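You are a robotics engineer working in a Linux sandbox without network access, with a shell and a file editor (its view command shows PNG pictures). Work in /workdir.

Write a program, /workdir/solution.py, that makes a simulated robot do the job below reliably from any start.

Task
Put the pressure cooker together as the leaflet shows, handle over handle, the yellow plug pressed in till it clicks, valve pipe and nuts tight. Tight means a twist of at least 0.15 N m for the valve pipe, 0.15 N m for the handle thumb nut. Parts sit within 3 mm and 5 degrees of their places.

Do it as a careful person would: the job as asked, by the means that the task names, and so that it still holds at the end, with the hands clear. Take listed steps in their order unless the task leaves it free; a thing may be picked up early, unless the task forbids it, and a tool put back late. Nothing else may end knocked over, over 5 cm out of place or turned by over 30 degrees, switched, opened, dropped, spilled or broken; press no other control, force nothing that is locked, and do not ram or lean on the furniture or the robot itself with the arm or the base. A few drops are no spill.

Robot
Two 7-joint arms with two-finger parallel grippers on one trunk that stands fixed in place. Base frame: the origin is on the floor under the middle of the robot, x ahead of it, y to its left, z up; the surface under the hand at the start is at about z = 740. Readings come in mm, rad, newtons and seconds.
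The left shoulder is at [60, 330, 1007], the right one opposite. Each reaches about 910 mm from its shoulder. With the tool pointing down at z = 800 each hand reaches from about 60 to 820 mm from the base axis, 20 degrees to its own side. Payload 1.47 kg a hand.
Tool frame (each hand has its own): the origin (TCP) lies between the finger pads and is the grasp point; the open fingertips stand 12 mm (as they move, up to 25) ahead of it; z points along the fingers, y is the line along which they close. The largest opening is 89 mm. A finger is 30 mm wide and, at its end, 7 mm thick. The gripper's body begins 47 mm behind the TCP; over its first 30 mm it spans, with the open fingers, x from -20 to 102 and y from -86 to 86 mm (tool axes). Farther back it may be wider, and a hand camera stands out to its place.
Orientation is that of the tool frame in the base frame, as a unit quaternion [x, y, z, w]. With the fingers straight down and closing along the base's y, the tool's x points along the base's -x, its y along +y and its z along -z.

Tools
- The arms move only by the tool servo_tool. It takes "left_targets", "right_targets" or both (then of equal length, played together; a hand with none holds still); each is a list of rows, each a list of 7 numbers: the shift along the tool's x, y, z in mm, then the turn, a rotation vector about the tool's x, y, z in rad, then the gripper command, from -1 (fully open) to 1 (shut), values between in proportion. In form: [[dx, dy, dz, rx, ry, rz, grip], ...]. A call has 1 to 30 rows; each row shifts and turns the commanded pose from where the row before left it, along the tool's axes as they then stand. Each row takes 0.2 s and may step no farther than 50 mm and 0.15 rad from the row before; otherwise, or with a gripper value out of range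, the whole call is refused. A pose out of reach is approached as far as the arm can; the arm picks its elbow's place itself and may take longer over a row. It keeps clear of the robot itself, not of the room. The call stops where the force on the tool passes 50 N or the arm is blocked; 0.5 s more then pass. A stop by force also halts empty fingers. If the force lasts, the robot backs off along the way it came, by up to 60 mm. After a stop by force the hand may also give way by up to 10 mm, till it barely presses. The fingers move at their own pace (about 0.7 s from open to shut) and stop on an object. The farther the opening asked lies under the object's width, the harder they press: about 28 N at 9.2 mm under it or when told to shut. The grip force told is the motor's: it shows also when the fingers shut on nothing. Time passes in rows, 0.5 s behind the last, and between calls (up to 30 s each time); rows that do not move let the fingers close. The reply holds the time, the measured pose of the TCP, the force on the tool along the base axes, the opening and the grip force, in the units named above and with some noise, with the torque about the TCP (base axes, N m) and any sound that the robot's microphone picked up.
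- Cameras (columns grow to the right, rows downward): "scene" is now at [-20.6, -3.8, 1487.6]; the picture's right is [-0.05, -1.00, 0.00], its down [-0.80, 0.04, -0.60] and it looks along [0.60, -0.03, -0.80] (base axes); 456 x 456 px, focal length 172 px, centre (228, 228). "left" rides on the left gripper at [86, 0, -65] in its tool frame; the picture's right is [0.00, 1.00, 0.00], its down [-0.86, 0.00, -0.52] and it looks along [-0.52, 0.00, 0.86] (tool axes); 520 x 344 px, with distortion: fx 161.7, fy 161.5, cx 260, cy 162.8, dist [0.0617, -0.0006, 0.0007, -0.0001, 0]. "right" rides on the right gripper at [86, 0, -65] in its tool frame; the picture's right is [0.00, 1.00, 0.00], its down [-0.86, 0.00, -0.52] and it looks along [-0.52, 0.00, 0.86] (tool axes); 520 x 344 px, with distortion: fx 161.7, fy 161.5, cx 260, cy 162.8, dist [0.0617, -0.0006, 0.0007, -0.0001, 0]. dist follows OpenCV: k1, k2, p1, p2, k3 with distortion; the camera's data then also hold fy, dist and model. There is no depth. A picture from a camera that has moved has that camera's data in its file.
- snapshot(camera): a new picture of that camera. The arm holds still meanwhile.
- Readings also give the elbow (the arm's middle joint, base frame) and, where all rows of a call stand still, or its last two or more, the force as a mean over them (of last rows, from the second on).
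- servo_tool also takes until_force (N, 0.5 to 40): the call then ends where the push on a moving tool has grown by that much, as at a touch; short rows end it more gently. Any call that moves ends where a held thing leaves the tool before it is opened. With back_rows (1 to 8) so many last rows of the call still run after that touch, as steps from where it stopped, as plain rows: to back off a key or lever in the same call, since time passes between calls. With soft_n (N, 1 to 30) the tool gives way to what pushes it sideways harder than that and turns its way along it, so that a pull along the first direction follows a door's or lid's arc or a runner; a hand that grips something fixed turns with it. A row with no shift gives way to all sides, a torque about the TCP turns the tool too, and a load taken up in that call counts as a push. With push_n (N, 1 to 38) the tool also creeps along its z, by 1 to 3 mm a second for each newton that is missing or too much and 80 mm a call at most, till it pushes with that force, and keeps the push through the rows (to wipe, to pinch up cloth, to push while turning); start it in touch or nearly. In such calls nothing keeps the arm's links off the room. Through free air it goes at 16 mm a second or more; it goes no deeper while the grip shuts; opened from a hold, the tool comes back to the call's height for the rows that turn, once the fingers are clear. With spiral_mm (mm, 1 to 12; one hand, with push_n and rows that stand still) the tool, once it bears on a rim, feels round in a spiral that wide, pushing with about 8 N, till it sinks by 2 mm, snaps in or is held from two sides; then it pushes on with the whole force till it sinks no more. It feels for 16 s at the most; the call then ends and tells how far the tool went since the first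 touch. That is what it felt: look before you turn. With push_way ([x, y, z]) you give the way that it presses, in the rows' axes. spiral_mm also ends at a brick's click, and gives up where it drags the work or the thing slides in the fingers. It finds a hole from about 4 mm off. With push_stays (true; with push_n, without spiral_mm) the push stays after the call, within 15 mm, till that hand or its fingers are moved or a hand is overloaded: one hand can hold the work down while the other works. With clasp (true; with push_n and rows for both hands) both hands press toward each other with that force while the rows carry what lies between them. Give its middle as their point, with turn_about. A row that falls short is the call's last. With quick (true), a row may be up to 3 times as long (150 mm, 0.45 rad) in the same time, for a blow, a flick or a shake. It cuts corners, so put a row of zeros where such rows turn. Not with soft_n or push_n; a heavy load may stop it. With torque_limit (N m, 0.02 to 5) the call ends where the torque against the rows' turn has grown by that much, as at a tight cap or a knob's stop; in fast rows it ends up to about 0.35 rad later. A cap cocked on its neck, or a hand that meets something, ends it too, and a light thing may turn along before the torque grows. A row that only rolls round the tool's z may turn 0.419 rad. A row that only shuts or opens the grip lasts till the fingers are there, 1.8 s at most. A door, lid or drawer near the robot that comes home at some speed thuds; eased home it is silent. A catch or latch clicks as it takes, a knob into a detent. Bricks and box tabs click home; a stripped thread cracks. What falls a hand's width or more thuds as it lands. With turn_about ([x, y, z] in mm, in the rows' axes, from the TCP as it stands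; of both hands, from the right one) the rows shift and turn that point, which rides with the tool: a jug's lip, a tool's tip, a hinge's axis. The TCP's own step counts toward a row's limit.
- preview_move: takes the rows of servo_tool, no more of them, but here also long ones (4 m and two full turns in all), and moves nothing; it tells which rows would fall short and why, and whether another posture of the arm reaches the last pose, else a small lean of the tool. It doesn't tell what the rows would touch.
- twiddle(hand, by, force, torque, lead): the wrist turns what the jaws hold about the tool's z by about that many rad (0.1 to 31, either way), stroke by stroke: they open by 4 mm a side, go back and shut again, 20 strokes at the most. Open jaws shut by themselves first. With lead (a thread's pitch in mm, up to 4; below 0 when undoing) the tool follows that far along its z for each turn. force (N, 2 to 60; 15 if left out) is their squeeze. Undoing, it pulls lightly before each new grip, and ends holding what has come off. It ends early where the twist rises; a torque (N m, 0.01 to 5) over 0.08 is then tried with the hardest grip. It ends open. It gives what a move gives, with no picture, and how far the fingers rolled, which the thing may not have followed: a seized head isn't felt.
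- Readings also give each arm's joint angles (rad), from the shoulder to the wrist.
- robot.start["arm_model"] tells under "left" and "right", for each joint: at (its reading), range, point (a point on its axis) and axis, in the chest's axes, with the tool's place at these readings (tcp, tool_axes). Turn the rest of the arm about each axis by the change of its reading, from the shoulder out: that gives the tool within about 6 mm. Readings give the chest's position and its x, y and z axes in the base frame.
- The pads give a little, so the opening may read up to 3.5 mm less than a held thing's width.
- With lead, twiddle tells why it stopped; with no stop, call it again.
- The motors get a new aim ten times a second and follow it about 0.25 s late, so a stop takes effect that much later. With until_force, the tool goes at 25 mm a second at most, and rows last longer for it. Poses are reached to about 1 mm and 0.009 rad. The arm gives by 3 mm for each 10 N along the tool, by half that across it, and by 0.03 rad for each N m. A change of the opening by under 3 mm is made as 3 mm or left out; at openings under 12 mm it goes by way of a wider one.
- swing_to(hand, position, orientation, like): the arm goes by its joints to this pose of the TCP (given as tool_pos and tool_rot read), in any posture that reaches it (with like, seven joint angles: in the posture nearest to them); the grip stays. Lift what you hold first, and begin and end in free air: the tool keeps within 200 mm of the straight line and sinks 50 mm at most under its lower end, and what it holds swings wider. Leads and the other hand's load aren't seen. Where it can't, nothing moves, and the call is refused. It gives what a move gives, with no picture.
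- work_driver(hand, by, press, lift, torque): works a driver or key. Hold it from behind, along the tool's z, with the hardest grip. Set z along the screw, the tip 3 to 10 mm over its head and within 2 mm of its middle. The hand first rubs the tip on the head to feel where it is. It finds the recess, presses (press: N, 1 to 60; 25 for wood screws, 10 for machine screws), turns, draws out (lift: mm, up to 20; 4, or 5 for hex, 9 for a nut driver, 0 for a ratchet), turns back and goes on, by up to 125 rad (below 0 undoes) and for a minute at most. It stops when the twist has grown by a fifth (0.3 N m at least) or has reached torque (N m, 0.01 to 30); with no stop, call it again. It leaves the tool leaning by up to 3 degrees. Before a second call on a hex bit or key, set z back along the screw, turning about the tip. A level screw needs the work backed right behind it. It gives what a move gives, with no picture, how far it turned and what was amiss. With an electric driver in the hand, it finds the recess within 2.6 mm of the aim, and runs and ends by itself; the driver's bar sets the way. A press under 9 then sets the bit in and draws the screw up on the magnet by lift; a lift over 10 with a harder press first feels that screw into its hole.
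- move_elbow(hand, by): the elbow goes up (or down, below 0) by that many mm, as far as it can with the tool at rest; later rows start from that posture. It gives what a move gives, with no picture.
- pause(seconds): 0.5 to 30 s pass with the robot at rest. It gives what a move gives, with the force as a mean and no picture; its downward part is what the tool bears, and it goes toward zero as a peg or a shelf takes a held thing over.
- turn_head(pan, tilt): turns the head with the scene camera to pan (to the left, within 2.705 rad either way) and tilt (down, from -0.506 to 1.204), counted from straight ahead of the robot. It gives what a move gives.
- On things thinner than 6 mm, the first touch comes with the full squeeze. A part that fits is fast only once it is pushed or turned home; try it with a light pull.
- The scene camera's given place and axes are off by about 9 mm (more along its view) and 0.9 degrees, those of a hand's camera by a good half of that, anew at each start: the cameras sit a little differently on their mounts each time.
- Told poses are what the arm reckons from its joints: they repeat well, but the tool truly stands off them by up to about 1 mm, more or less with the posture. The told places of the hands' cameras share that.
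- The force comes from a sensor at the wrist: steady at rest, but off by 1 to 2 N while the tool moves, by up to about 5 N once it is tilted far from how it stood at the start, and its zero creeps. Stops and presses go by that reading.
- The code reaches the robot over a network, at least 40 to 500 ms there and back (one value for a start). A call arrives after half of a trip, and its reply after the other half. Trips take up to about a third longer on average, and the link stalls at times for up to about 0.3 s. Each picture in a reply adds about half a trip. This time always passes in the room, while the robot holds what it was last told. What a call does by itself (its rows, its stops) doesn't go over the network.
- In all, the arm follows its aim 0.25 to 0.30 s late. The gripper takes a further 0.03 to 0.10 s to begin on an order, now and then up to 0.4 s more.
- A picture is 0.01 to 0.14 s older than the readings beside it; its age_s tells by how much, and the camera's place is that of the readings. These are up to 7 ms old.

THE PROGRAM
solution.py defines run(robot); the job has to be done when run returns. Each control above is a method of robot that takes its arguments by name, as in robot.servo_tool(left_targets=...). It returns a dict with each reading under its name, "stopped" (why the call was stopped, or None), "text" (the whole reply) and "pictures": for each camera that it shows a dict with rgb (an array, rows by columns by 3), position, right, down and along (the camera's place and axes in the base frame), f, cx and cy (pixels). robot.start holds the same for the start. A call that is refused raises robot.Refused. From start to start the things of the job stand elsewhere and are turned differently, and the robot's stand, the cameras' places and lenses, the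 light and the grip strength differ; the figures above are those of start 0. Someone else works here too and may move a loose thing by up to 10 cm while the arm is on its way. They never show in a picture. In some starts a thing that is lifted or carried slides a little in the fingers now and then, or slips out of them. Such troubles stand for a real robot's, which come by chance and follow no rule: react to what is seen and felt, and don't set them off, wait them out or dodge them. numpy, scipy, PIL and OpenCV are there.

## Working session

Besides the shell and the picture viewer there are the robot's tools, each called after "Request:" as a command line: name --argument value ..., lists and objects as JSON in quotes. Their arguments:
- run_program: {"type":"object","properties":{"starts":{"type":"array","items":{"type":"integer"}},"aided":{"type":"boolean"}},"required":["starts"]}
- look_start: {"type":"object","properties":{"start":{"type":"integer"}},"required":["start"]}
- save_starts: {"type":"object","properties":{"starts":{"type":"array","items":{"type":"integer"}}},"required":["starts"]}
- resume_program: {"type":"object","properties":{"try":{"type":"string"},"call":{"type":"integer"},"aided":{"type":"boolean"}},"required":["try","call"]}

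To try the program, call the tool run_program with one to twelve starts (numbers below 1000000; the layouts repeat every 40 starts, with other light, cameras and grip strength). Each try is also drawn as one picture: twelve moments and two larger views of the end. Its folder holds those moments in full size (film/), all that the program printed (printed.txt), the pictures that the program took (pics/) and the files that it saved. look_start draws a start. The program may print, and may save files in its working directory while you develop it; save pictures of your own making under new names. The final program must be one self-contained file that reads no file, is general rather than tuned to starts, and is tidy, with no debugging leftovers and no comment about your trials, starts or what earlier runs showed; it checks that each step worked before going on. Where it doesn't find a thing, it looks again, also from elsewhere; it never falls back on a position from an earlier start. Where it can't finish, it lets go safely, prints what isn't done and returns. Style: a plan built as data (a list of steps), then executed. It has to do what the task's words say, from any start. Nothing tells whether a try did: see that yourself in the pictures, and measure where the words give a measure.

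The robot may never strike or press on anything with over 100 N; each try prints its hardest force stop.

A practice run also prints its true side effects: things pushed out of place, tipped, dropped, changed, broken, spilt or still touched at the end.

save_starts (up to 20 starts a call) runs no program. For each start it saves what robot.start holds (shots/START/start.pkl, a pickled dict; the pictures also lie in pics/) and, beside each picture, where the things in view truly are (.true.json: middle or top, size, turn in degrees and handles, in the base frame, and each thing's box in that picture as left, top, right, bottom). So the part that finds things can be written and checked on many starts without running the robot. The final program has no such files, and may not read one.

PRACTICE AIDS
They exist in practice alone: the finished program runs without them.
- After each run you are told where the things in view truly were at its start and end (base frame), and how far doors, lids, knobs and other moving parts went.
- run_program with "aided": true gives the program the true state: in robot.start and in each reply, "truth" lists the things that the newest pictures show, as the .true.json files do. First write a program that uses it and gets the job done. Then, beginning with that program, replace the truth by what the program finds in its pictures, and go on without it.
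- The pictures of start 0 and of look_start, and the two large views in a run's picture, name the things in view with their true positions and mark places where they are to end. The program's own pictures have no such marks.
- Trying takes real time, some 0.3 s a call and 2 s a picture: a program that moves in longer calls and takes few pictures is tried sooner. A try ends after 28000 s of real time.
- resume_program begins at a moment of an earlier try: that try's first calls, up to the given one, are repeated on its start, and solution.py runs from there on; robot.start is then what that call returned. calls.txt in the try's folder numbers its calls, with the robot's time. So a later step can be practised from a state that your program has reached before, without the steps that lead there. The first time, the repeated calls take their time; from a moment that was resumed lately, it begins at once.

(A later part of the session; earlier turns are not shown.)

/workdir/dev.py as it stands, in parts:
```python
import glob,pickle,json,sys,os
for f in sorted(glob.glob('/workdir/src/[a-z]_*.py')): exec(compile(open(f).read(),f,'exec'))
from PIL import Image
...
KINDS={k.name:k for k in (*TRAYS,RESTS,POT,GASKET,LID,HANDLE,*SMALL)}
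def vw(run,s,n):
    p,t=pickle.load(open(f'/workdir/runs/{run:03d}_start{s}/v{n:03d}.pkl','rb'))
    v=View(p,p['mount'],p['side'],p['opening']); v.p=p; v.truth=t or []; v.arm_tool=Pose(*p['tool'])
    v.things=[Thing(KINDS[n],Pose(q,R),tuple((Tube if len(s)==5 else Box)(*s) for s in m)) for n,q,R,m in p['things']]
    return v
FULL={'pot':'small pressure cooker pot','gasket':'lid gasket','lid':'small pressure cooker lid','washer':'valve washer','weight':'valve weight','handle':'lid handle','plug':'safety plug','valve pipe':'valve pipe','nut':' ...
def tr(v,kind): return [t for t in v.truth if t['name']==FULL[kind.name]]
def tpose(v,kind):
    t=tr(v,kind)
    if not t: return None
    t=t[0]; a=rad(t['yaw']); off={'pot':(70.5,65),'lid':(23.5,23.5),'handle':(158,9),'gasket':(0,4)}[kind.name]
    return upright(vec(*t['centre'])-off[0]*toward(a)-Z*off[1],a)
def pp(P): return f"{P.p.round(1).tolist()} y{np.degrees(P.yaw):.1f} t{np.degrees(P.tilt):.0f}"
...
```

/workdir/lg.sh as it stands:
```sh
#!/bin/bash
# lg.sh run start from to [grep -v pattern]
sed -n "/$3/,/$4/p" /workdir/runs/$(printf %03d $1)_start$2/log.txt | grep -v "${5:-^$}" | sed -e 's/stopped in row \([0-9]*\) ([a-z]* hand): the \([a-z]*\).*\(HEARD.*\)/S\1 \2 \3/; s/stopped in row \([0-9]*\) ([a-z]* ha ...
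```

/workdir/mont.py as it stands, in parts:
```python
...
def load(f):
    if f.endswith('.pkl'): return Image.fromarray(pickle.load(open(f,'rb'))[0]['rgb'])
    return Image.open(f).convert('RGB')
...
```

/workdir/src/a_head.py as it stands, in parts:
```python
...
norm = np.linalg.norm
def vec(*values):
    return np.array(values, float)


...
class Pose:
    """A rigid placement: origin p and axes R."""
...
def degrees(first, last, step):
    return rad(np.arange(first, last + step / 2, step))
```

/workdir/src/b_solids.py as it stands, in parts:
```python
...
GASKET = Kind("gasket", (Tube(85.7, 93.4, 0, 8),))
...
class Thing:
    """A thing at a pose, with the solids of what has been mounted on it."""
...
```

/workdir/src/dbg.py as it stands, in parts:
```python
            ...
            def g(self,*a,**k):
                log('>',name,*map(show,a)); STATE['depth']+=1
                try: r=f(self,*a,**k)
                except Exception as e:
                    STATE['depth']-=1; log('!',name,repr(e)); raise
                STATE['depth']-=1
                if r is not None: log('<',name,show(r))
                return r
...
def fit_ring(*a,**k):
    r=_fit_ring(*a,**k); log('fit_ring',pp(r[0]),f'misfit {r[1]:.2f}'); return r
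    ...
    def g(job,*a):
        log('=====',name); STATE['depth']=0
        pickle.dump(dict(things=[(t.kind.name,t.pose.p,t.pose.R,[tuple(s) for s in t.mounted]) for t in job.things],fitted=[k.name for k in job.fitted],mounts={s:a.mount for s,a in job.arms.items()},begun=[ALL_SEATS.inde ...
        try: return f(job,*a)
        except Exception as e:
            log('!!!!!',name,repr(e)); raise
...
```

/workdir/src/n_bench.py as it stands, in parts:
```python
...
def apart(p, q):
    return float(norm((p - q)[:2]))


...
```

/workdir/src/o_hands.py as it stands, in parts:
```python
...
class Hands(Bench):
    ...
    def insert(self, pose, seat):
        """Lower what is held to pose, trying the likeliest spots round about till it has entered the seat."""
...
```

```bash
cd /workdir && cat > tmp/held.py <<'EOF'
import sys; sys.path.insert(0,'/workdir')
from dev import *
import re
runs=[int(a) for a in sys.argv[1:]]
for run in runs:
  for d in sorted(glob.glob(f'/workdir/runs/{run:03d}_start*')):
    s=int(d.split('start')[1])
    out=[]
    for f in sorted(glob.glob(d+'/v*.pkl')):
        p,t=pickle.load(open(f,'rb'))
        if not p.get('load') or not t: continue
        k=KINDS[p['load'][0]]; pose=Pose(*p['tool'])@Pose(*p['load'][1:])
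        th=Thing(k,pose); c=[x for x in t if x['name']==FULL[k.name]]
        if not c: out.append(f"{k.name}:unseen"); continue
        x=min(c,key=lambda x:norm(vec(*x['centre'])-th.middle))
        dd=Pose(*p['tool']).R.T@(vec(*x['centre'])-th.middle)
        out.append(f"{k.name[:6]}#{int(f[-7:-4])}{np.round(dd,1).tolist()}t{x['tilt']:.0f}".replace(' ',''))
    print(run,s,' '.join(out))
EOF
python3 tmp/held.py 30 31 32 33; python3 - <<'EOF'
import pickle
p,t=pickle.load(open('/workdir/runs/033_start7/v061.pkl','rb'))
for x in t: print(x)
EOF
```

```text
30 5 
31 5 
32 13 gasket#15[-1.4,-0.7,0.6]t0 lid#25[-0.8,0.6,-0.9]t0 plug#30[-0.0,0.5,0.3]t82 plug#31[0.6,0.2,-0.1]t0 washer#36[-0.1,0.1,0.5]t0 washer#37[0.2,0.3,1.0]t0 valve#47[-0.8,-0.1,0.0]t0 valve#48[0.6,-0.0,0.2]t0 weight#54[-0.6,0.0,-0.4]t0 weight#55[0.0,-0.5,-0.4]t0
32 22 
32 3 gasket#15[-0.7,-0.4,-0.5]t0 lid#25[-0.2,1.9,-0.5]t0 plug#30[-0.3,-0.0,-0.5]t1 plug#31[-0.7,-0.1,-0.3]t1 washer#36[-0.8,-0.4,-0.5]t0 washer#37[-0.7,-0.3,0.4]t0 valve#41[-0.6,0.1,-0.8]t0 valve#42[0.1,0.1,0.2]t0 weight#50[0.8,-1.0,-1.8]t0 weight#51[0.4,-0.1,-0.8]t0 handle#55[-1.2,0.0,-0.5]t1 handle#56[-0.3,-0.5,2.5]t5 nut#60[-0.2,0.0,-0.6]t0 nut#61[0.1,-0.0,0.6]t0
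32 30 gasket#15[0.9,-0.2,0.2]t0 lid#25[-0.3,0.2,-0.1]t0 plug#30[0.1,-0.7,0.5]t82 plug#31[-0.0,0.3,-0.4]t0 washer#36[0.2,-0.2,-0.2]t0 washer#37[1.3,1.3,1.2]t0 valve#41[0.7,0.1,-0.5]t0 valve#42[0.8,0.4,-0.5]t0 weight#47[0.6,-0.0,-0.9]t1 weight#48[0.4,0.3,0.3]t0 handle#58[-0.8,1.1,-0.4]t0 handle#59[-1.2,1.1,-0.4]t0 nut#63[0.4,-0.3,-2.6]t1 nut#64[1.2,-0.1,-0.7]t0
32 5 gasket#15[-0.7,0.6,0.7]t0 lid#25[-0.3,0.9,-0.5]t0 plug#35[0.1,0.1,-0.5]t82 plug#36[-0.0,-0.3,0.4]t0 washer#41[-0.4,-1.0,0.4]t0 washer#42[0.2,-0.5,0.2]t0 valve#46[-0.9,-0.3,-0.1]t1 valve#47[0.1,-0.4,-0.1]t0 weight#54[-1.9,-0.8,-0.8]t0 weight#55[-0.2,-0.4,-0.6]t0 handle#59[0.6,0.0,-1.0]t0 handle#60[0.6,0.0,-1.4]t0 handle#64[0.9,1.2,0.1]t1 handle#65[0.4,0.1,-0.0]t0 handle#69[0.2,-0.1,0.1]t1 handle#70[-0.1,-0.2,-0.9]t0 nut#76[-0.7,-0.2,-0.3]t0 nut#77[0.0,-0.1,-0.4]t0 nut#82[-0.4,-0.1,0.5]t0 nut#83[0.3,-0.1,3.2]t0
32 7 
33 13 gasket#15[-3.1,-0.6,-0.3]t0 lid#28[-0.2,-0.8,2.2]t2 plug#36[-0.5,0.2,-0.5]t1 washer#42[-1.2,-0.2,0.6]t0 valve#47[0.4,-0.3,-0.4]t1 weight#56[-0.3,-0.1,1.3]t0 handle#61[-0.5,0.6,0.0]t0 nut#66[1.1,0.1,0.3]t0 nut#73[0.5,0.7,-0.6]t0
33 22 gasket#19[0.7,-0.3,0.2]t0 lid#32[-0.4,1.1,5.3]t2 lid#36[-1.1,0.0,-0.0]t0 plug#42[-0.6,-0.0,1.0]t0 washer#48[-0.9,-0.6,1.0]t0 valve#53[-0.2,0.3,-0.4]t0 weight#77[-2.0,0.1,0.3]t1 handle#82[-1.1,0.9,4.1]t6 handle#87[-1.2,0.7,-0.1]t0 nut#92[-0.3,-1.0,1.4]t0 nut#99[-0.8,0.1,-0.1]t0
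33 3 gasket#15[-1.1,-0.6,-0.1]t0 lid#28[-0.1,0.1,0.0]t0 plug#34[-0.1,-0.6,-0.2]t0 washer#40[-0.9,-0.2,0.5]t0 valve#45[0.2,-0.5,-0.8]t0 weight#51[-0.7,0.3,0.2]t0 handle#56[-0.8,0.3,3.8]t0 nut#61[0.0,-0.1,0.9]t0 nut#66[0.2,0.2,-0.9]t0
33 30 gasket#15[-0.5,-0.5,-0.1]t0 lid#28[0.3,-0.0,2.5]t1 plug#34[-0.0,-0.1,-0.5]t3 washer#40[-0.0,-0.6,0.4]t0 valve#45[0.6,0.4,-1.2]t0 weight#53[-0.1,-0.1,0.5]t0 handle#58[-1.1,-0.6,0.4]t0 nut#63[0.3,0.5,-0.2]t0 nut#68[0.5,-0.3,3.5]t0
33 35 gasket#15[-1.1,0.1,-0.3]t0 lid#28[-0.7,0.4,-1.2]t0 plug#34[-0.8,-0.0,-0.7]t0
33 7 gasket#15[0.8,-0.9,-0.0]t0 lid#34[-0.5,-0.3,-0.5]t0 plug#39[-0.6,0.4,-0.1]t0 washer#45[0.4,0.1,-0.1]t0 valve#61[-1.4,0.3,1.4]t25 valve#66[0.1,-0.3,0.3]t2 weight#73[0.3,1.1,-0.5]t0 handle#78[-1.1,1.3,1.2]t3 nut#83[0.0,-0.1,0.0]t0
{'name': 'small pressure cooker pot', 'centre': [528.0, 41.0, 805.0], 'size': [330.0, 189.0, 130.0], 'yaw': 119.0, 'tilt': 0, 'foot_top_z': [740.0, 870.0]}
{'name': 'lid gasket', 'centre': [562.0, -19.0, 861.0], 'size': [187.0, 187.0, 8.0], 'yaw': -89.0, 'tilt': 0, 'foot_top_z': [857.0, 865.0]}
{'name': 'small pressure cooker lid', 'centre': [551.0, -1.0, 877.0], 'size': [246.0, 199.0, 47.0], 'yaw': 119.0, 'tilt': 0, 'foot_top_z': [853.0, 900.0]}
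{'name': 'valve washer', 'centre': [562.0, -21.0, 891.0], 'size': [22.0, 22.0, 3.0], 'yaw': -90.0, 'tilt': 0, 'foot_top_z': [889.0, 892.0]}
{'name': 'lid handle', 'centre': [542.0, 284.0, 753.0], 'size': [153.0, 28.0, 18.0], 'yaw': -91.0, 'tilt': 0, 'foot_top_z': [744.0, 762.0]}
{'name': 'safety plug', 'centre': [586.0, -65.0, 884.0], 'size': [16.0, 16.0, 20.0], 'yaw': -135.0, 'tilt': 0, 'foot_top_z': [874.0, 894.0]}
{'name': 'valve pipe', 'centre': [563.0, -20.0, 928.0], 'size': [22.0, 22.0, 30.0], 'yaw': -123.0, 'tilt': 25, 'foot_top_z': [908.0, 947.0]}
{'name': 'beige tray', 'centre': [665.0, -335.0, 746.0], 'size': [230.0, 330.0, 12.0], 'yaw': -90.0, 'tilt': 0, 'foot_top_z': [740.0, 752.0]}
{'name': 'brown tray', 'centre': [667.0, 283.0, 746.0], 'size': [240.0, 330.0, 12.0], 'yaw': -91.0, 'tilt': 0, 'foot_top_z': [740.0, 752.0]}
```

```bash
cd /workdir && ./lg.sh 33 7 "===== screw the outer" "===== take the h" "fit \|coverage\|spot_turn\|tl:\|uf: 3\|{} " | cut -c1-230 | head -60
```

```text
1275.5 ===== screw the outer thumb nut tight
1275.5 > sight right seat nut
1278.0 look #85 right [438.3,68.6,964.7] y27.0 t180 w 39.9 | handle[486,120,879]y117t0 nut[516,62,890]y-157t0
1278.0 < sight [497.1,100.3,882.3] y117.5 t0
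1278.0 > find nut
1286.5 look #86 right [491.3,-395.4,824.0] y-0.1 t180 w 39.9 | nut[560,-395,752]y-90t0
1286.5 small nut[559.9,-394.8,752.0]t0
1286.5 < find nut [560.1,-394.6,744.0] y0.0 t0
1286.5 > take right nut [560.1,-394.6,744.0] y0.0 t0 ([560.1,-394.6,776.9] y-0.0 t180,37.00,21.00)
1291.4 look #87 right [559.7,-394.6,808.6] y-0.1 t180 w 36.9 | nut[560,-395,752]y-90t0
1294.1 . right {uf: 5} [ 559.9 -394.3 779.8] F [-0.5 -0.2 0.7] Tz 0.0 w 36.9 
1296.5 . right {uf: 4} [ 559.7 -394.5 777.6] F [-0.3 -0.4 0.7] Tz 0.0 w 36.9 
1298.0 < take [0.4,0.0,33.7] y0.2 t180
1306.1 !!!!! screw the outer thumb nut tight Trouble(the right arm did not get through: it fell short)
1306.1 > recover
1307.8 . right {uf: 12} [502.5 75.1 988.2] F [-0.3 -0.5 0.7] Tz 0.0 w 22.0 
1307.8 > lay_down [560.1,-394.6,744.0] y0.0 t0
1319.8 . right {uf: 3} [ 558.6 -396.2 777.2] F [-0.2 -0.5 1. ] Tz 0.01 w 21.7 S14 force
1324.8 ===== screw the outer thumb nut tight
1324.8 > sight right seat nut
1329.6 look #88 right [438.2,68.1,965.4] y27.7 t180 w 36.5 | handle[486,120,879]y117t0 nut[516,62,890]y-157t0
1329.6 < sight [497.6,100.1,882.3] y117.4 t0
1329.6 > find nut
1336.3 look #89 right [493.0,-395.1,821.0] y0.0 t180 w 36.5 | nut[559,-396,752]y-108t0
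1336.3 small nut[558.5,-396.3,752.0]t0
1336.3 < find nut [558.7,-396.1,744.0] y0.0 t0
1336.3 > take right nut [558.7,-396.1,744.0] y0.0 t0 ([558.7,-396.1,776.9] y-0.0 t180,37.00,21.00)
1340.8 look #90 right [559.4,-395.5,808.4] y0.0 t180 w 36.5 | nut[559,-396,752]y-108t0
1343.5 . right {uf: 5} [ 559.2 -396. 779.7] F [-0.2 -0.4 0.9] Tz 0.01 w 36.5 
1350.3 . right {uf: 4} [ 558.9 -396.1 777.6] F [-0.4 -0.7 0.6] Tz 0.01 w 36.5 
1351.6 < take [-0.3,0.0,33.7] y-0.0 t180
1359.7 !!!!! screw the outer thumb nut tight Trouble(the right arm did not get through: it fell short)
1359.7 > recover
1361.6 . right {uf: 12} [504.2 75.9 994.1] F [-0.4 -0.4 0.6] Tz 0.01 w 21.7 
1361.6 > lay_down [558.7,-396.1,744.0] y0.0 t0
1372.5 . right {uf: 3} [ 558.7 -396.2 777.7] F [-0.4 -0.7 1.2] Tz 0.01 w 21.7 S13 force
1377.5 ===== screw the outer thumb nut tight
1377.5 > sight right seat nut
1383.7 look #91 right [439.7,69.4,964.9] y27.1 t180 w 36.5 | handle[486,120,879]y117t0 nut[516,62,890]y-157t0
1383.7 < sight [497.4,100.1,882.3] y117.4 t0
1383.7 > find nut
1390.4 look #92 right [491.6,-395.9,820.7] y-0.1 t180 w 36.5 | nut[558,-397,752]y-108t0
1390.4 small nut[557.9,-396.3,752.0]t0
1390.4 < find nut [558.1,-396.2,744.0] y0.0 t0
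1390.4 > take right nut [558.1,-396.2,744.0] y0.0 t0 ([558.1,-396.2,776.9] y-0.0 t180,37.00,21.00)
1394.8 look #93 right [558.1,-395.2,808.3] y-0.1 t180 w 36.5 | nut[558,-397,752]y-108t0
1397.5 . right {uf: 5} [ 558.2 -396.2 780. ] F [-0.7 -0.8 0.4] Tz 0.0 w 36.5 
1399.9 . right {uf: 4} [ 558.1 -396.1 776.7] F [-0.5 -0.9 0.8] Tz 0.01 w 36.5 
1401.2 < take [-0.2,0.0,32.8] y0.5 t180
1409.3 !!!!! screw the outer thumb nut tight Trouble(the right arm did not get through: it fell short)
1409.3 > recover
1411.3 . right {uf: 12} [507.2 72.5 992.2] F [-0.6 -1. 0.3] Tz 0.0 w 21.3 
1411.3 > lay_down [558.1,-396.2,744.0] y0.0 t0
1421.7 . right {uf: 3} [ 557. -395.4 772.3] F [-0.5 -0.6 0.5] Tz 0.01 w 21.3 
1426.0 ===== screw the outer thumb nut tight
1426.0 > sight right seat nut
1430.5 look #94 right [437.0,68.0,965.7] y27.5 t180 w 37.2 | handle[486,120,879]y117t0 nut[516,62,890]y-157t0
1430.5 < sight [497.6,100.1,882.3] y117.4 t0
1430.5 > find nut
1437.5 look #95 right [490.9,-397.3,821.0] y0.1 t180 w 37.2 | nut[557,-396,752]y-104t0
```

```bash
cd /workdir && ./lg.sh 33 3 "===== screw the outer" "===== square" "fit \|coverage\|spot_turn" | cut -c1-170 | awk 'NR<125' | sed -e 's/, *push_n/ p/'
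```

```text
 796.1 ===== screw the outer thumb nut tight
 796.1 > sight right seat nut
 798.5 look #63 right [417.0,60.1,964.5] y29.0 t180 w 40.0 | handle[462,113,879]y118t0 nut[493,57,890]y79t0
 798.5 < sight [474.4,93.5,882.3] y119.3 t0
 798.5 > find nut
 806.6 look #64 right [459.5,-405.9,820.2] y0.2 t180 w 40.0 | nut[525,-405,752]y-32t0
 806.6 small nut[524.8,-405.7,752.0]t0
 806.6 < find nut [524.9,-405.6,744.0] y0.0 t0
 806.6 > take right nut [524.9,-405.6,744.0] y0.0 t0 ([524.9,-405.6,776.9] y-0.0 t180,37.00,21.00)
 808.9 . right  [ 459.4 -405.8 820.1] F [-0.1 0.6 -0.6] Tz 0.0 w 36.7 
 812.1 look #65 right [524.0,-405.7,807.4] y-0.3 t180 w 36.7 | nut[525,-405,752]y-32t0
 815.4 . right {uf: 5} [ 524.3 -406. 779.5] F [-0.4 0.5 -0.4] Tz 0.0 w 36.7 
 821.9 . right {uf: 4} [ 525.3 -405.7 777.5] F [-0.4 0.5 -0.7] Tz 0.0 w 36.7 
 823.3 . right  [ 525.6 -405.8 777.7] F [-0.5 -0.4 1.8] Tz 0.0 w 22.0 
 823.3 < take [-0.8,0.0,33.7] y0.1 t180
 831.3 look #66 right [474.7,93.3,942.8] y150.2 t179 w 22.0 | handle[462,113,879]y118t0 nut[475,93,918]y118t0
 831.3 > insert [474.4,93.5,882.3] y150.0 t0 seat nut
 839.3 . right {uf: 2.5} [474.5 93.7 927.5] F [-0.5 0.4 0.1] Tz 0.0 w 22.0 S8 force
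 839.3 < insert 11.50
 844.6 . right {tl: 0.08 p: 2} [474.3 93.6 921.1] F [-0.7 -0.2 1.7] Tz 0.0 w 22.0 
 846.8 . right  [474.3 93.6 921. ] F [-0.4 0.4 -0.7] Tz 0.0 w 29.9 
 852.4 . right  [474.2 94. 915.8] F [-0.4 1.6 -0.4] Tz 0.01 w 22.0 
 858.8 . right {tl: 0.08 p: 2} [474. 94.7 915. ] F [-1. 2.9 2.7] Tz 0.02 w 22.0 
 861.1 . right  [473.9 93.7 915.1] F [-0.4 0.5 -0.6] Tz 0.0 w 29.9 
 866.4 . right  [474.6 93.8 915.2] F [-0.7 0.6 -0.6] Tz 0.0 w 22.0 
 873.0 . right {tl: 0.08 p: 2} [474.1 94.5 914.6] F [-0.1 4.9 1. ] Tz 0.02 w 22.0 
 874.6 . right  [473.9 94.3 914.4] F [-0.6 0.6 -0.7] Tz -0.01 w 29.9 
 879.9 . right  [474. 92.7 913.4] F [-2.9 0.3 -0.3] Tz -0.02 w 21.6 
 886.3 . right {tl: 0.08 p: 2} [474.5 93.9 912.8] F [-1.2 1.7 -0.1] Tz -0.04 w 21.6 S19 torque
 887.6 . right  [474.5 94. 912.8] F [-0.4 0.6 -0.4] Tz -0.01 w 30.4 
 889.4 > sight right seat nut
 893.7 look #67 right [416.1,60.0,964.2] y29.1 t180 w 30.4 | handle[469,118,879]y113t0 nut[495,58,890]y75t0 nut[477,96,894]y-66t0
 893.7 < sight [477.5,96.4,882.3] y115.3 t0
 893.7 > tighten [477.5,96.4,915.2] y-50.4 t180 nut (218,-3,0.61)
 899.3 > hold_handles 218 -3 0.61
 900.7 . left  [ 401. 449.4 1020.1] F [0. 0.1 0.6] Tz 0.01 w 88.9 
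 908.6 . left {uf: 6} [437.2 182.4 870.4] F [-0.4 0.2 0.3] Tz 0.04 w 88.9 
 910.2 . left  [437.4 182.9 870.7] F [0.2 1.1 0.8] Tz 0.1 w 27.9 
 911.2 . right  [477.7 97.3 916.6] F [-0.6 0.7 -0.2] Tz -0.01 w 30.4 
 917.2 . right  [476.2 95.9 915.4] F [-3.2 -1.6 0.5] Tz -0.02 w 21.1 
 918.2 . right  [476.2 96.1 915.3] F [-4.3 -2.7 1.2] Tz 0.02 w 21.1 
 919.2 . right  [476.1 95.8 915.4] F [-2.8 -1. 0.1] Tz 0.02 w 21.1 
 920.3 . right  [476.1 96. 915.3] F [-3.3 -1.2 0.3] Tz 0.02 w 21.1 
 921.3 . right  [476.1 95.9 915.4] F [-3. -1.2 0. ] Tz 0.02 w 21.1 
 922.4 . right  [476.1 95.9 915.4] F [-2.9 -0.7 -0.3] Tz 0.02 w 21.1 
 923.5 . right  [476.2 95.8 915.4] F [-4. -1.7 0.4] Tz 0.02 w 21.1 
 925.2 . right  [476.1 95.7 915.4] F [-0.4 0.5 -0.6] Tz 0.0 w 30.4 
 937.1 . right  [476.5 95.8 915. ] F [-4.3 -2.9 1. ] Tz 0.01 w 21.6 
 938.1 . right  [476.5 95.7 915. ] F [-4.7 -2.8 1.3] Tz 0.02 w 21.6 
 939.1 . right  [476.6 95.7 915. ] F [-5.1 -3.5 1.5] Tz 0.02 w 21.6 
 940.1 . right  [476.5 96. 914.9] F [-6. -3.7 2.1] Tz 0.03 w 21.6 
 941.1 . right  [476.5 96. 914.9] F [-4.9 -3.5 1.3] Tz 0.03 w 21.6 
 942.2 . right  [476.5 95.9 914.9] F [-5. -3.6 1.8] Tz 0.03 w 21.6 
 943.3 . right  [476.5 95.8 914.9] F [-5.4 -3.3 2. ] Tz 0.03 w 21.6 
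 944.9 . right  [476.5 95.6 915. ] F [-0.4 0.6 -0.5] Tz 0.0 w 30.4 
 953.8 . right  [476.2 96.2 915.7] F [-3. -2. 0.4] Tz 0.02 w 21.6 
 954.8 . right  [476.2 96.1 915.7] F [-3.3 -2.2 0.6] Tz 0.03 w 21.6 
 955.8 . right  [476.2 96.2 915.7] F [-3.9 -2.7 0.8] Tz 0.03 w 21.6 
 956.9 . right  [476.2 96.2 915.7] F [-3.7 -2.3 0.6] Tz 0.03 w 21.6 
 957.9 . right  [476.1 96.2 915.7] F [-3.4 -2.3 0.6] Tz 0.03 w 21.6 
 958.9 . right  [476.1 96.1 915.6] F [-3.4 -2.6 0.7] Tz 0.01 w 21.6 
 959.9 . right  [476.1 96.2 915.6] F [-3.7 -2.2 0.7] Tz 0.03 w 21.6 
 961.6 . right  [476.1 96.1 915.6] F [-0.5 0.6 -0.3] Tz 0.0 w 30.8 
 970.5 . right  [476.8 95.6 915.3] F [-2.5 -1.3 0. ] Tz 0.0 w 21.6 
 971.5 . right  [476.8 95.5 915.3] F [-3.9 -2.5 0.8] Tz 0.03 w 21.6 
 972.5 . right  [476.7 95.7 915.2] F [-4.3 -3.1 0.8] Tz 0.03 w 21.6 
 973.5 . right  [476.7 95.6 915.3] F [-4.2 -2.6 0.6] Tz 0.03 w 21.6 
 974.7 . right  [476.6 95.5 915.3] F [-3.9 -2.9 0.2] Tz 0.02 w 21.6 
 975.7 . right  [476.5 95.6 915.2] F [-3.6 -3.2 0.5] Tz 0.03 w 21.6 
 976.7 . right  [476.4 95.6 915.2] F [-4.3 -2.8 0.6] Tz 0.03 w 21.6 
 978.4 . right  [476.4 95.5 915.3] F [-0.4 0.6 -0.6] Tz 0.0 w 30.8 
 978.4 ! tighten Trouble(the nut did not get tight)
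 978.4 !!!!! screw the outer thumb nut tight Trouble(the nut did not get tight)
 978.4 > recover
 979.6 . left  [437.5 183.4 869.8] F [-0.2 0.3 -0.2] Tz 0.0 w 39.6 
 982.8 . right  [478.3 95.7 994.8] F [-0.3 0.8 -0.7] Tz 0.0 w 30.8 
 982.8 ===== screw the outer thumb nut tight
 982.8 > sight right seat nut
 987.0 . left  [ 401.7 451.1 1019.2] F [-0.1 0.3 0.4] Tz 0.0 w 39.6 
 990.6 . right  [418.3 67.3 968. ] F [-0.3 0.9 -0.5] Tz 0.0 w 30.8 
 991.7 look #68 right [417.4,67.4,963.4] y25.3 t180 w 30.8 | handle[467,118,879]y114t0 nut[495,59,890]y76t0 nut[476,97,893]y-177t0
 991.7 < sight [478.4,96.7,882.3] y115.4 t0
1002.2 . right  [479. 96.6 915.1] F [-0.3 0. -0.7] Tz 0.03 w 21.6 
1007.7 . right {tl: 0.08 p: 2} [478.1 100. 914.1] F [-0.9 5.5 1.5] Tz 0.02 w 21.1 
1010.3 . right  [477.6 99. 914.2] F [-0.4 0.7 -0.4] Tz 0.01 w 30.4 
1016.6 . right  [478.9 96.4 914. ] F [-0.4 1.7 -0.4] Tz 0.01 w 21.1 
1023.0 . right {tl: 0.08 p: 2} [478.8 98. 913. ] F [-0.3 4.9 1.5] Tz 0.03 w 21.1 
1025.7 . right  [478.5 97.5 912.9] F [-0.4 0.8 -0.5] Tz 0.0 w 30.4 
1032.0 . right  [479.7 95.8 915. ] F [-0.2 -0.6 1.8] Tz -0.01 w 22.0 
1038.0 . right {tl: 0.08 p: 2} [477.4 98.8 914.5] F [ 1.7 -1.1 0.2] Tz 0.0 w 22.0 S13 torque
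1039.2 . right  [475.4 100.4 914.3] F [-0.2 0.7 -0.5] Tz 0.0 w 29.9 
1040.3 > sight right seat nut
1042.9 look #69 right [417.6,68.0,964.6] y25.7 t180 w 29.9 | handle[474,127,879]y119t0 nut[506,70,890]y80t0 nut[484,106,892]y-40t0
1042.9 > find lid right
1045.9 look #70 right [452.7,-5.9,1002.8] y25.7 t180 w 29.9 | 
1045.9 < find lid [550.3,-12.2,853.3] y123.4 t0
1050.2 look #71 right [420.0,64.1,964.9] y33.6 t180 w 29.9 | handle[474,127,879]y119t0 nut[506,70,890]y80t0 nut[484,106,892]y-40t0
1050.2 < sight [486.0,107.1,882.3] y119.6 t0
1050.2 > tighten [486.0,107.1,915.2] y-46.0 t180 nut (218,-3,0.61)
1056.0 > hold_handles 218 -3 0.61
1057.4 . left  [ 401.4 450.8 1019.1] F [0.3 0.1 0.5] Tz 0.0 w 88.9 
1065.4 . left {uf: 6} [438.7 190.8 870.2] F [-0.2 0.1 0.1] Tz 0.02 w 88.9 
1067.1 . left  [439.1 191.6 870.8] F [-1.7 2.2 2.9] Tz 0.11 w 27.9 
1068.2 . right  [486.4 107.5 915.2] F [-0.4 0.7 -0.7] Tz 0.01 w 29.9 
1074.5 . right  [485.2 106.5 915.7] F [-2.8 -1.9 0.5] Tz -0.01 w 22.0 
1075.5 . right  [485.3 106.6 915.7] F [-2.9 -2.3 0.4] Tz 0.02 w 22.0 
1076.5 . right  [485.3 106.7 915.6] F [-3.1 -2.6 0.4] Tz 0.02 w 22.0 
1077.6 . right  [485.4 106.6 915.7] F [-3.6 -2.4 0.6] Tz 0.02 w 22.0 
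1078.6 . right  [485.4 106.6 915.6] F [-1.9 -1.6 0.2] Tz 0.02 w 22.0 
1079.6 . right  [485.3 106.7 915.6] F [-2.3 -2.1 0.6] Tz 0.03 w 22.0 
1080.6 . right  [485.4 106.7 915.6] F [-1.3 -2.1 0.1] Tz 0.02 w 22.0 
1081.8 . right  [485.4 106.8 915.6] F [-0.4 0.8 -0.6] Tz 0.0 w 29.9 
1089.5 . right  [485.4 106.6 915.2] F [-2.9 -2. 0.3] Tz -0.02 w 21.6 
1090.6 . right  [485.5 106.7 915.2] F [-3.5 -2.3 0.4] Tz 0.02 w 21.6 
1091.6 . right  [485.6 106.8 915.1] F [-3.4 -2.6 0.5] Tz 0.02 w 21.6 
1092.6 . right  [485.6 106.8 915.1] F [-3.8 -2.8 0.8] Tz 0.03 w 21.6 
1093.6 . right  [485.6 106.8 915.1] F [-3.6 -2.7 0.7] Tz 0.02 w 21.6 
1094.6 . right  [485.7 106.8 915.1] F [-3.8 -2.8 0.7] Tz 0.03 w 21.6 
1095.7 . right  [485.7 106.8 915. ] F [-3.1 -2.5 0.3] Tz 0.02 w 21.6 
1097.3 . right  [485.6 106.7 915.1] F [-0.4 0.7 -0.8] Tz 0.0 w 30.8 
1107.0 . right  [485.1 106.8 915. ] F [-2.3 -1.3 0.2] Tz -0.02 w 21.6 
1108.1 . right  [485.2 106.9 915. ] F [-2.6 -0.6 -0.5] Tz 0.01 w 21.6 
1109.1 . right  [485.2 106.9 915. ] F [ 0.1 1.1 -0.6] Tz 0.01 w 21.6 
1110.1 . right  [485.2 107. 914.9] F [-2.3 0.3 -0.1] Tz 0.02 w 21.6 
```

```bash
cd /workdir && cat > tmp/jo.py <<'EOF'
import sys; sys.path.insert(0,'/workdir')
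from dev import *
J={'left':[],'right':[]}
for d in sorted(glob.glob(f'/workdir/runs/{int(sys.argv[1]):03d}_start*')):
    s=int(d.split('start')[1]); last={}
    for f in sorted(glob.glob(d+'/v*.pkl')):
        p,t=pickle.load(open(f,'rb')); j=p['joints']; T=Pose(*p['tool'])
        if T.R[2,2]<-.85: J[p['side']].append(j)
        odd=abs(j[2])>1.2 or j[5]<0.4 or abs(j[4])>1.2
        if odd and not (p['side'] in last and norm(last[p['side']]-j[:6])<1.2): print(s,f[-7:-4],p['side'],pp(T),np.round(j,2).tolist()); last[p['side']]=j[:6]
for k,v in J.items(): print(k,np.percentile(v,(1,10,50,90,99),axis=0))
st=pickle.load(open('/workdir/shots/0/start.pkl','rb')); print([ (j['range']) for j in st['arm_model']['right']['joints']] if 'joints' in st['arm_model']['right'] else st['arm_model']['right'])
EOF
python3 tmp/jo.py 33
```

```text
13 036 right [549.8, -74.3, 925.9] y27.2 t98 [0.52, 0.58, -0.09, 2.51, -0.08, -1.39, 0.06]
22 042 right [549.7, 32.0, 925.8] y37.5 t98 [0.64, 0.25, -0.03, 2.31, 3.03, 0.86, -3.06]
22 043 right [455.9, 104.8, 999.5] y28.1 t179 [1.64, 0.75, -1.26, 1.37, 0.7, 1.52, -0.06]
30 034 right [551.8, 37.3, 924.6] y41.6 t98 [1.18, 0.3, -0.56, 2.3, 3.05, 0.87, -2.94]
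30 035 right [450.3, 96.2, 1002.3] y35.2 t180 [1.68, 0.7, -1.25, 1.43, 0.66, 1.48, -0.18]
35 034 right [549.9, -72.3, 923.3] y29.7 t98 [2.57, -1.16, -1.97, 2.52, -0.06, -1.33, -1.03]
7 039 right [565.6, -74.2, 925.6] y28.7 t98 [0.58, 0.14, -0.14, 2.47, 3.03, 0.9, -3.06]
7 040 right [475.1, -3.8, 1002.7] y28.4 t180 [1.77, 0.59, -1.43, 1.68, 0.59, 1.4, -0.24]
7 054 left [560.3, 329.8, 1027.5] y-0.1 t160 [2.07, 0.33, -2.16, 2.15, 0.39, 0.86, -0.28]
7 061 right [547.6, -28.4, 937.8] y32.0 t97 [-0.15, 0.79, 0.84, 2.44, 0.06, -1.36, -0.57]
7 062 right [502.3, -54.0, 968.5] y27.9 t180 [-0.54, 0.48, 1.31, 1.8, -0.5, 1.25, 0.42]
7 066 right [547.9, -28.4, 937.5] y29.8 t98 [-0.08, 0.73, 0.76, 2.45, 0.07, -1.34, -0.49]
7 067 right [504.0, -53.5, 969.8] y29.4 t180 [2.59, -0.52, -1.79, 1.79, -0.54, 1.27, 0.42]
7 077 left [543.6, 322.5, 802.8] y89.4 t180 [1.19, 0.86, -1.3, 2.1, 1.01, 1.04, 0.9]
7 086 right [491.3, -395.4, 824.0] y-0.1 t180 [1.61, -1.23, -1.52, 2.24, -1.27, 1.4, 0.69]
7 088 right [438.2, 68.1, 965.4] y27.7 t180 [2.95, -0.66, -1.82, 1.67, -0.65, 1.34, 0.76]
7 089 right [493.0, -395.1, 821.0] y0.0 t180 [1.62, -0.87, -1.66, 2.26, -1.03, 1.08, 0.57]
7 091 right [439.7, 69.4, 964.9] y27.1 t180 [2.95, -0.67, -1.82, 1.67, -0.67, 1.34, 0.77]
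7 092 right [491.6, -395.9, 820.7] y-0.1 t180 [1.61, -0.88, -1.66, 2.26, -1.04, 1.09, 0.57]
7 094 right [437.0, 68.0, 965.7] y27.5 t180 [2.91, -0.73, -1.74, 1.67, -0.74, 1.38, 0.81]
7 095 right [490.9, -397.3, 821.0] y0.1 t180 [1.6, -1.0, -1.61, 2.26, -1.13, 1.19, 0.62]
left [[-0.32 -0.48 -1.71  1.21 -0.39  0.61 -1.72]
 [-0.01 -0.21 -0.98  1.54 -0.18  0.8  -0.73]
 [ 0.45  0.17 -0.08  1.97 -0.01  1.06  0.58]
 [ 1.24  0.67  0.37  2.34  0.36  1.23  1.41]
 [ 1.96  0.86  0.55  2.54  0.87  1.33  1.95]]
right [[-0.56 -1.07 -1.83  0.91 -1.13  0.61 -1.76]
 [ 0.01 -0.2  -1.26  1.39 -0.49  0.73 -0.77]
 [ 0.57  0.27 -0.08  1.79 -0.01  1.13  0.17]
 [ 1.61  0.73  0.44  2.24  0.4   1.36  0.71]
 [ 2.91  1.06  1.16  2.56  0.9   1.5   1.54]]
{'at': [-1.48266, 0.83881, 1.92911, 1.86628, -0.77074, 1.62595, -2.59862], 'range': [[-3.05433, 3.05433], [-2.02458, 2.05949], [-3.05433, 3.05433], [-0.05236, 3.15905], [-3.05433, 3.05433], [-1.65806, 3.10669], [-3.05433, 3.05433]], 'point': [[60.0, -330.0, 0.0], [60.0, -330.0, 0.0], [79.2, -547.1, 195.8], [127.1, -530.5, 209.5], [444.9, -400.9, 283.8], [444.9, -400.9, 283.8], [509.8, -361.3, 186.8]], 'axis': [[0.0, 0.0, 1.0], [0.9961, 0.088, 0.0], [0.0655, -0.7409, 0.6684], [-0.4045, 0.5926, 0.6965], [0.8536, 0.5181, 0.0549], [-0.5189, 0.8548, 0.0012], [-0.0008, 0.0009, -1.0]], 'slides': [False, False, False, False, False, False, False], 'tcp': [509.6, -361.2, 37.0], 'tool_axes': [[-1.0, -0.0027, 0.0008], [-0.0027, 1.0, 0.0009], [-0.0008, 0.0009, -1.0]]}
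```

```bash
cd /workdir && grep -H "> swing" runs/03[23]_*/log.txt | cut -c1-150; grep -H "< feel_top" runs/03[0-3]_*/log.txt | awk '{print $1,$NF}' | sed 's/runs.//; s/.log.txt:*[0-9.]*//' | awk '{a[$1]=a[$1]" "$2} END{for(k in a) print k,a[k]}' | sort; cat > tmp/g1.py <<'EOF'
import sys; sys.path.insert(0,'/workdir')
from dev import *
for run in (32,33):
  for d in sorted(glob.glob(f'/workdir/runs/{run:03d}_start*')):
    s=int(d.split('start')[1])
    for f in sorted(glob.glob(d+'/v*.pkl'))[:30]:
        n=int(f[-7:-4]); v=vw(run,s,n); g=tpose(v,GASKET)
        if g is None or v.p['where'][0]=='survey' or 'survey' in v.p['where'] or 'gauge' in v.p['where']: continue
        if apart(g.p,v.camera.p)>130 or 'gasket' in v.p['fitted']: continue
        P,m=fit_ring(v,Pose(g.p+(2,-2,2)),True)
        print(run,s,n,v.p['where'][-3:],(P.p-g.p).round(1),f'tilt {np.degrees(P.tilt):.1f} true {tr(v,GASKET)[0]["tilt"]} misfit {m:.2f}')
EOF
python3 tmp/g1.py
```

```text
033_start13  1.40 0.40 -0.50 -0.50
033_start22  1.20 0.70 -0.30 -0.30
033_start3  0.80 0.20 -0.70 -0.80
033_start30  3.00 0.10 -0.60 -0.80
033_start7  1.10 0.50 -0.30
32 13 13 ['find', 'inspect', 'look_over'] [-0.3 -0.2  0.7] tilt 0.7 true 0 misfit 0.07
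32 13 14 ['lay_gasket', 'pick', 'take'] [ 0.1 -0.4  0.4] tilt 0.2 true 0 misfit 0.06
32 13 15 ['attempt', 'lay_gasket', 'carry'] [ 0.1 -0.4  0.7] tilt 1.1 true 0 misfit 0.09
32 13 16 ['lay_gasket', 'inspect', 'look_over'] [-1.   0.4  1. ] tilt 1.8 true 0 misfit 0.11
32 3 13 ['find', 'inspect', 'look_over'] [-0.8 -0.3  0.3] tilt 0.8 true 0 misfit 0.09
32 3 14 ['lay_gasket', 'pick', 'take'] [-0.4 -0.5  0.1] tilt 0.2 true 0 misfit 0.07
32 3 15 ['attempt', 'lay_gasket', 'carry'] [ 0.  -0.4 -0.9] tilt 0.6 true 0 misfit 0.11
32 3 16 ['lay_gasket', 'inspect', 'look_over'] [ 0.4 -0.1  0.2] tilt 1.7 true 0 misfit 0.09
32 30 13 ['find', 'inspect', 'look_over'] [-1.6 -0.2  0.8] tilt 0.8 true 0 misfit 0.08
32 30 14 ['lay_gasket', 'pick', 'take'] [-0.7 -0.2  0.1] tilt 0.3 true 0 misfit 0.07
32 30 15 ['attempt', 'lay_gasket', 'carry'] [-0.3 -0.3 -0.4] tilt 0.7 true 0 misfit 0.10
32 30 16 ['lay_gasket', 'inspect', 'look_over'] [-0.9 -0.   0.9] tilt 0.6 true 0 misfit 0.08
32 5 13 ['find', 'inspect', 'look_over'] [0.3 0.5 0.7] tilt 0.9 true 0 misfit 0.07
32 5 14 ['lay_gasket', 'pick', 'take'] [ 0.3  0.1 -0.2] tilt 0.2 true 0 misfit 0.07
32 5 15 ['attempt', 'lay_gasket', 'carry'] [-0.2 -0.5  0.3] tilt 1.3 true 0 misfit 0.12
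32 5 16 ['lay_gasket', 'inspect', 'look_over'] [-1.9  0.   0.4] tilt 2.1 true 0 misfit 0.11
33 13 13 ['find', 'inspect', 'look_over'] [-0.7 -0.3  0.7] tilt 0.7 true 0 misfit 0.06
33 13 14 ['lay_gasket', 'pick', 'take'] [-0.1 -0.6  0.1] tilt 0.3 true 0 misfit 0.07
33 13 15 ['attempt', 'lay_gasket', 'carry'] [-0.1 -0.8  2.9] tilt 3.5 true 0 misfit 0.12
33 13 16 ['lay_gasket', 'inspect', 'look_over'] [-0.2 -0.1  0.7] tilt 0.5 true 0 misfit 0.14
33 22 17 ['find', 'inspect', 'look_over'] [-0.8 -0.   0.8] tilt 0.8 true 0 misfit 0.06
33 22 18 ['lay_gasket', 'pick', 'take'] [-0.3  0.3  0.6] tilt 0.2 true 0 misfit 0.06
33 22 19 ['attempt', 'lay_gasket', 'carry'] [ 0.1  0.1 -0.8] tilt 1.0 true 0 misfit 0.08
33 22 20 ['lay_gasket', 'inspect', 'look_over'] [0.6 1.6 0.8] tilt 1.5 true 0 misfit 0.07
33 3 13 ['find', 'inspect', 'look_over'] [-0.6 -0.1  1.1] tilt 1.2 true 0 misfit 0.06
33 3 14 ['lay_gasket', 'pick', 'take'] [-0.3 -0.5  0.8] tilt 0.2 true 0 misfit 0.06
33 3 15 ['attempt', 'lay_gasket', 'carry'] [-0.1 -0.1  0.4] tilt 0.8 true 0 misfit 0.10
33 3 16 ['lay_gasket', 'inspect', 'look_over'] [ 0.5 -0.   1. ] tilt 0.7 true 0 misfit 0.09
33 30 13 ['find', 'inspect', 'look_over'] [-1.3  0.2  0.9] tilt 0.8 true 0 misfit 0.07
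33 30 14 ['lay_gasket', 'pick', 'take'] [-1.1 -0.2  0.3] tilt 0.2 true 0 misfit 0.07
33 30 15 ['attempt', 'lay_gasket', 'carry'] [-0.4 -0.6 -0.8] tilt 0.9 true 0 misfit 0.12
33 30 16 ['lay_gasket', 'inspect', 'look_over'] [-1.3  1.1  1.2] tilt 2.2 true 0 misfit 0.08
33 35 13 ['find', 'inspect', 'look_over'] [0.2 0.3 0.8] tilt 1.2 true 0 misfit 0.07
33 35 14 ['lay_gasket', 'pick', 'take'] [0.6 0.2 0.1] tilt 0.3 true 0 misfit 0.06
33 35 15 ['attempt', 'lay_gasket', 'carry'] [ 0.5  0.7 -0.3] tilt 1.1 true 0 misfit 0.11
33 35 16 ['lay_gasket', 'inspect', 'look_over'] [0.4 0.4 0.8] tilt 1.0 true 0 misfit 0.06
33 7 13 ['find', 'inspect', 'look_over'] [-0.4  0.7  0.6] tilt 0.7 true 0 misfit 0.07
33 7 14 ['lay_gasket', 'pick', 'take'] [0.1 0.2 0.2] tilt 0.2 true 0 misfit 0.05
33 7 15 ['attempt', 'lay_gasket', 'carry'] [-0.  -0.2 -1.1] tilt 0.7 true 0 misfit 0.08
33 7 16 ['lay_gasket', 'inspect', 'look_over'] [-0.3  0.6  0.6] tilt 1.0 true 0 misfit 0.07
```

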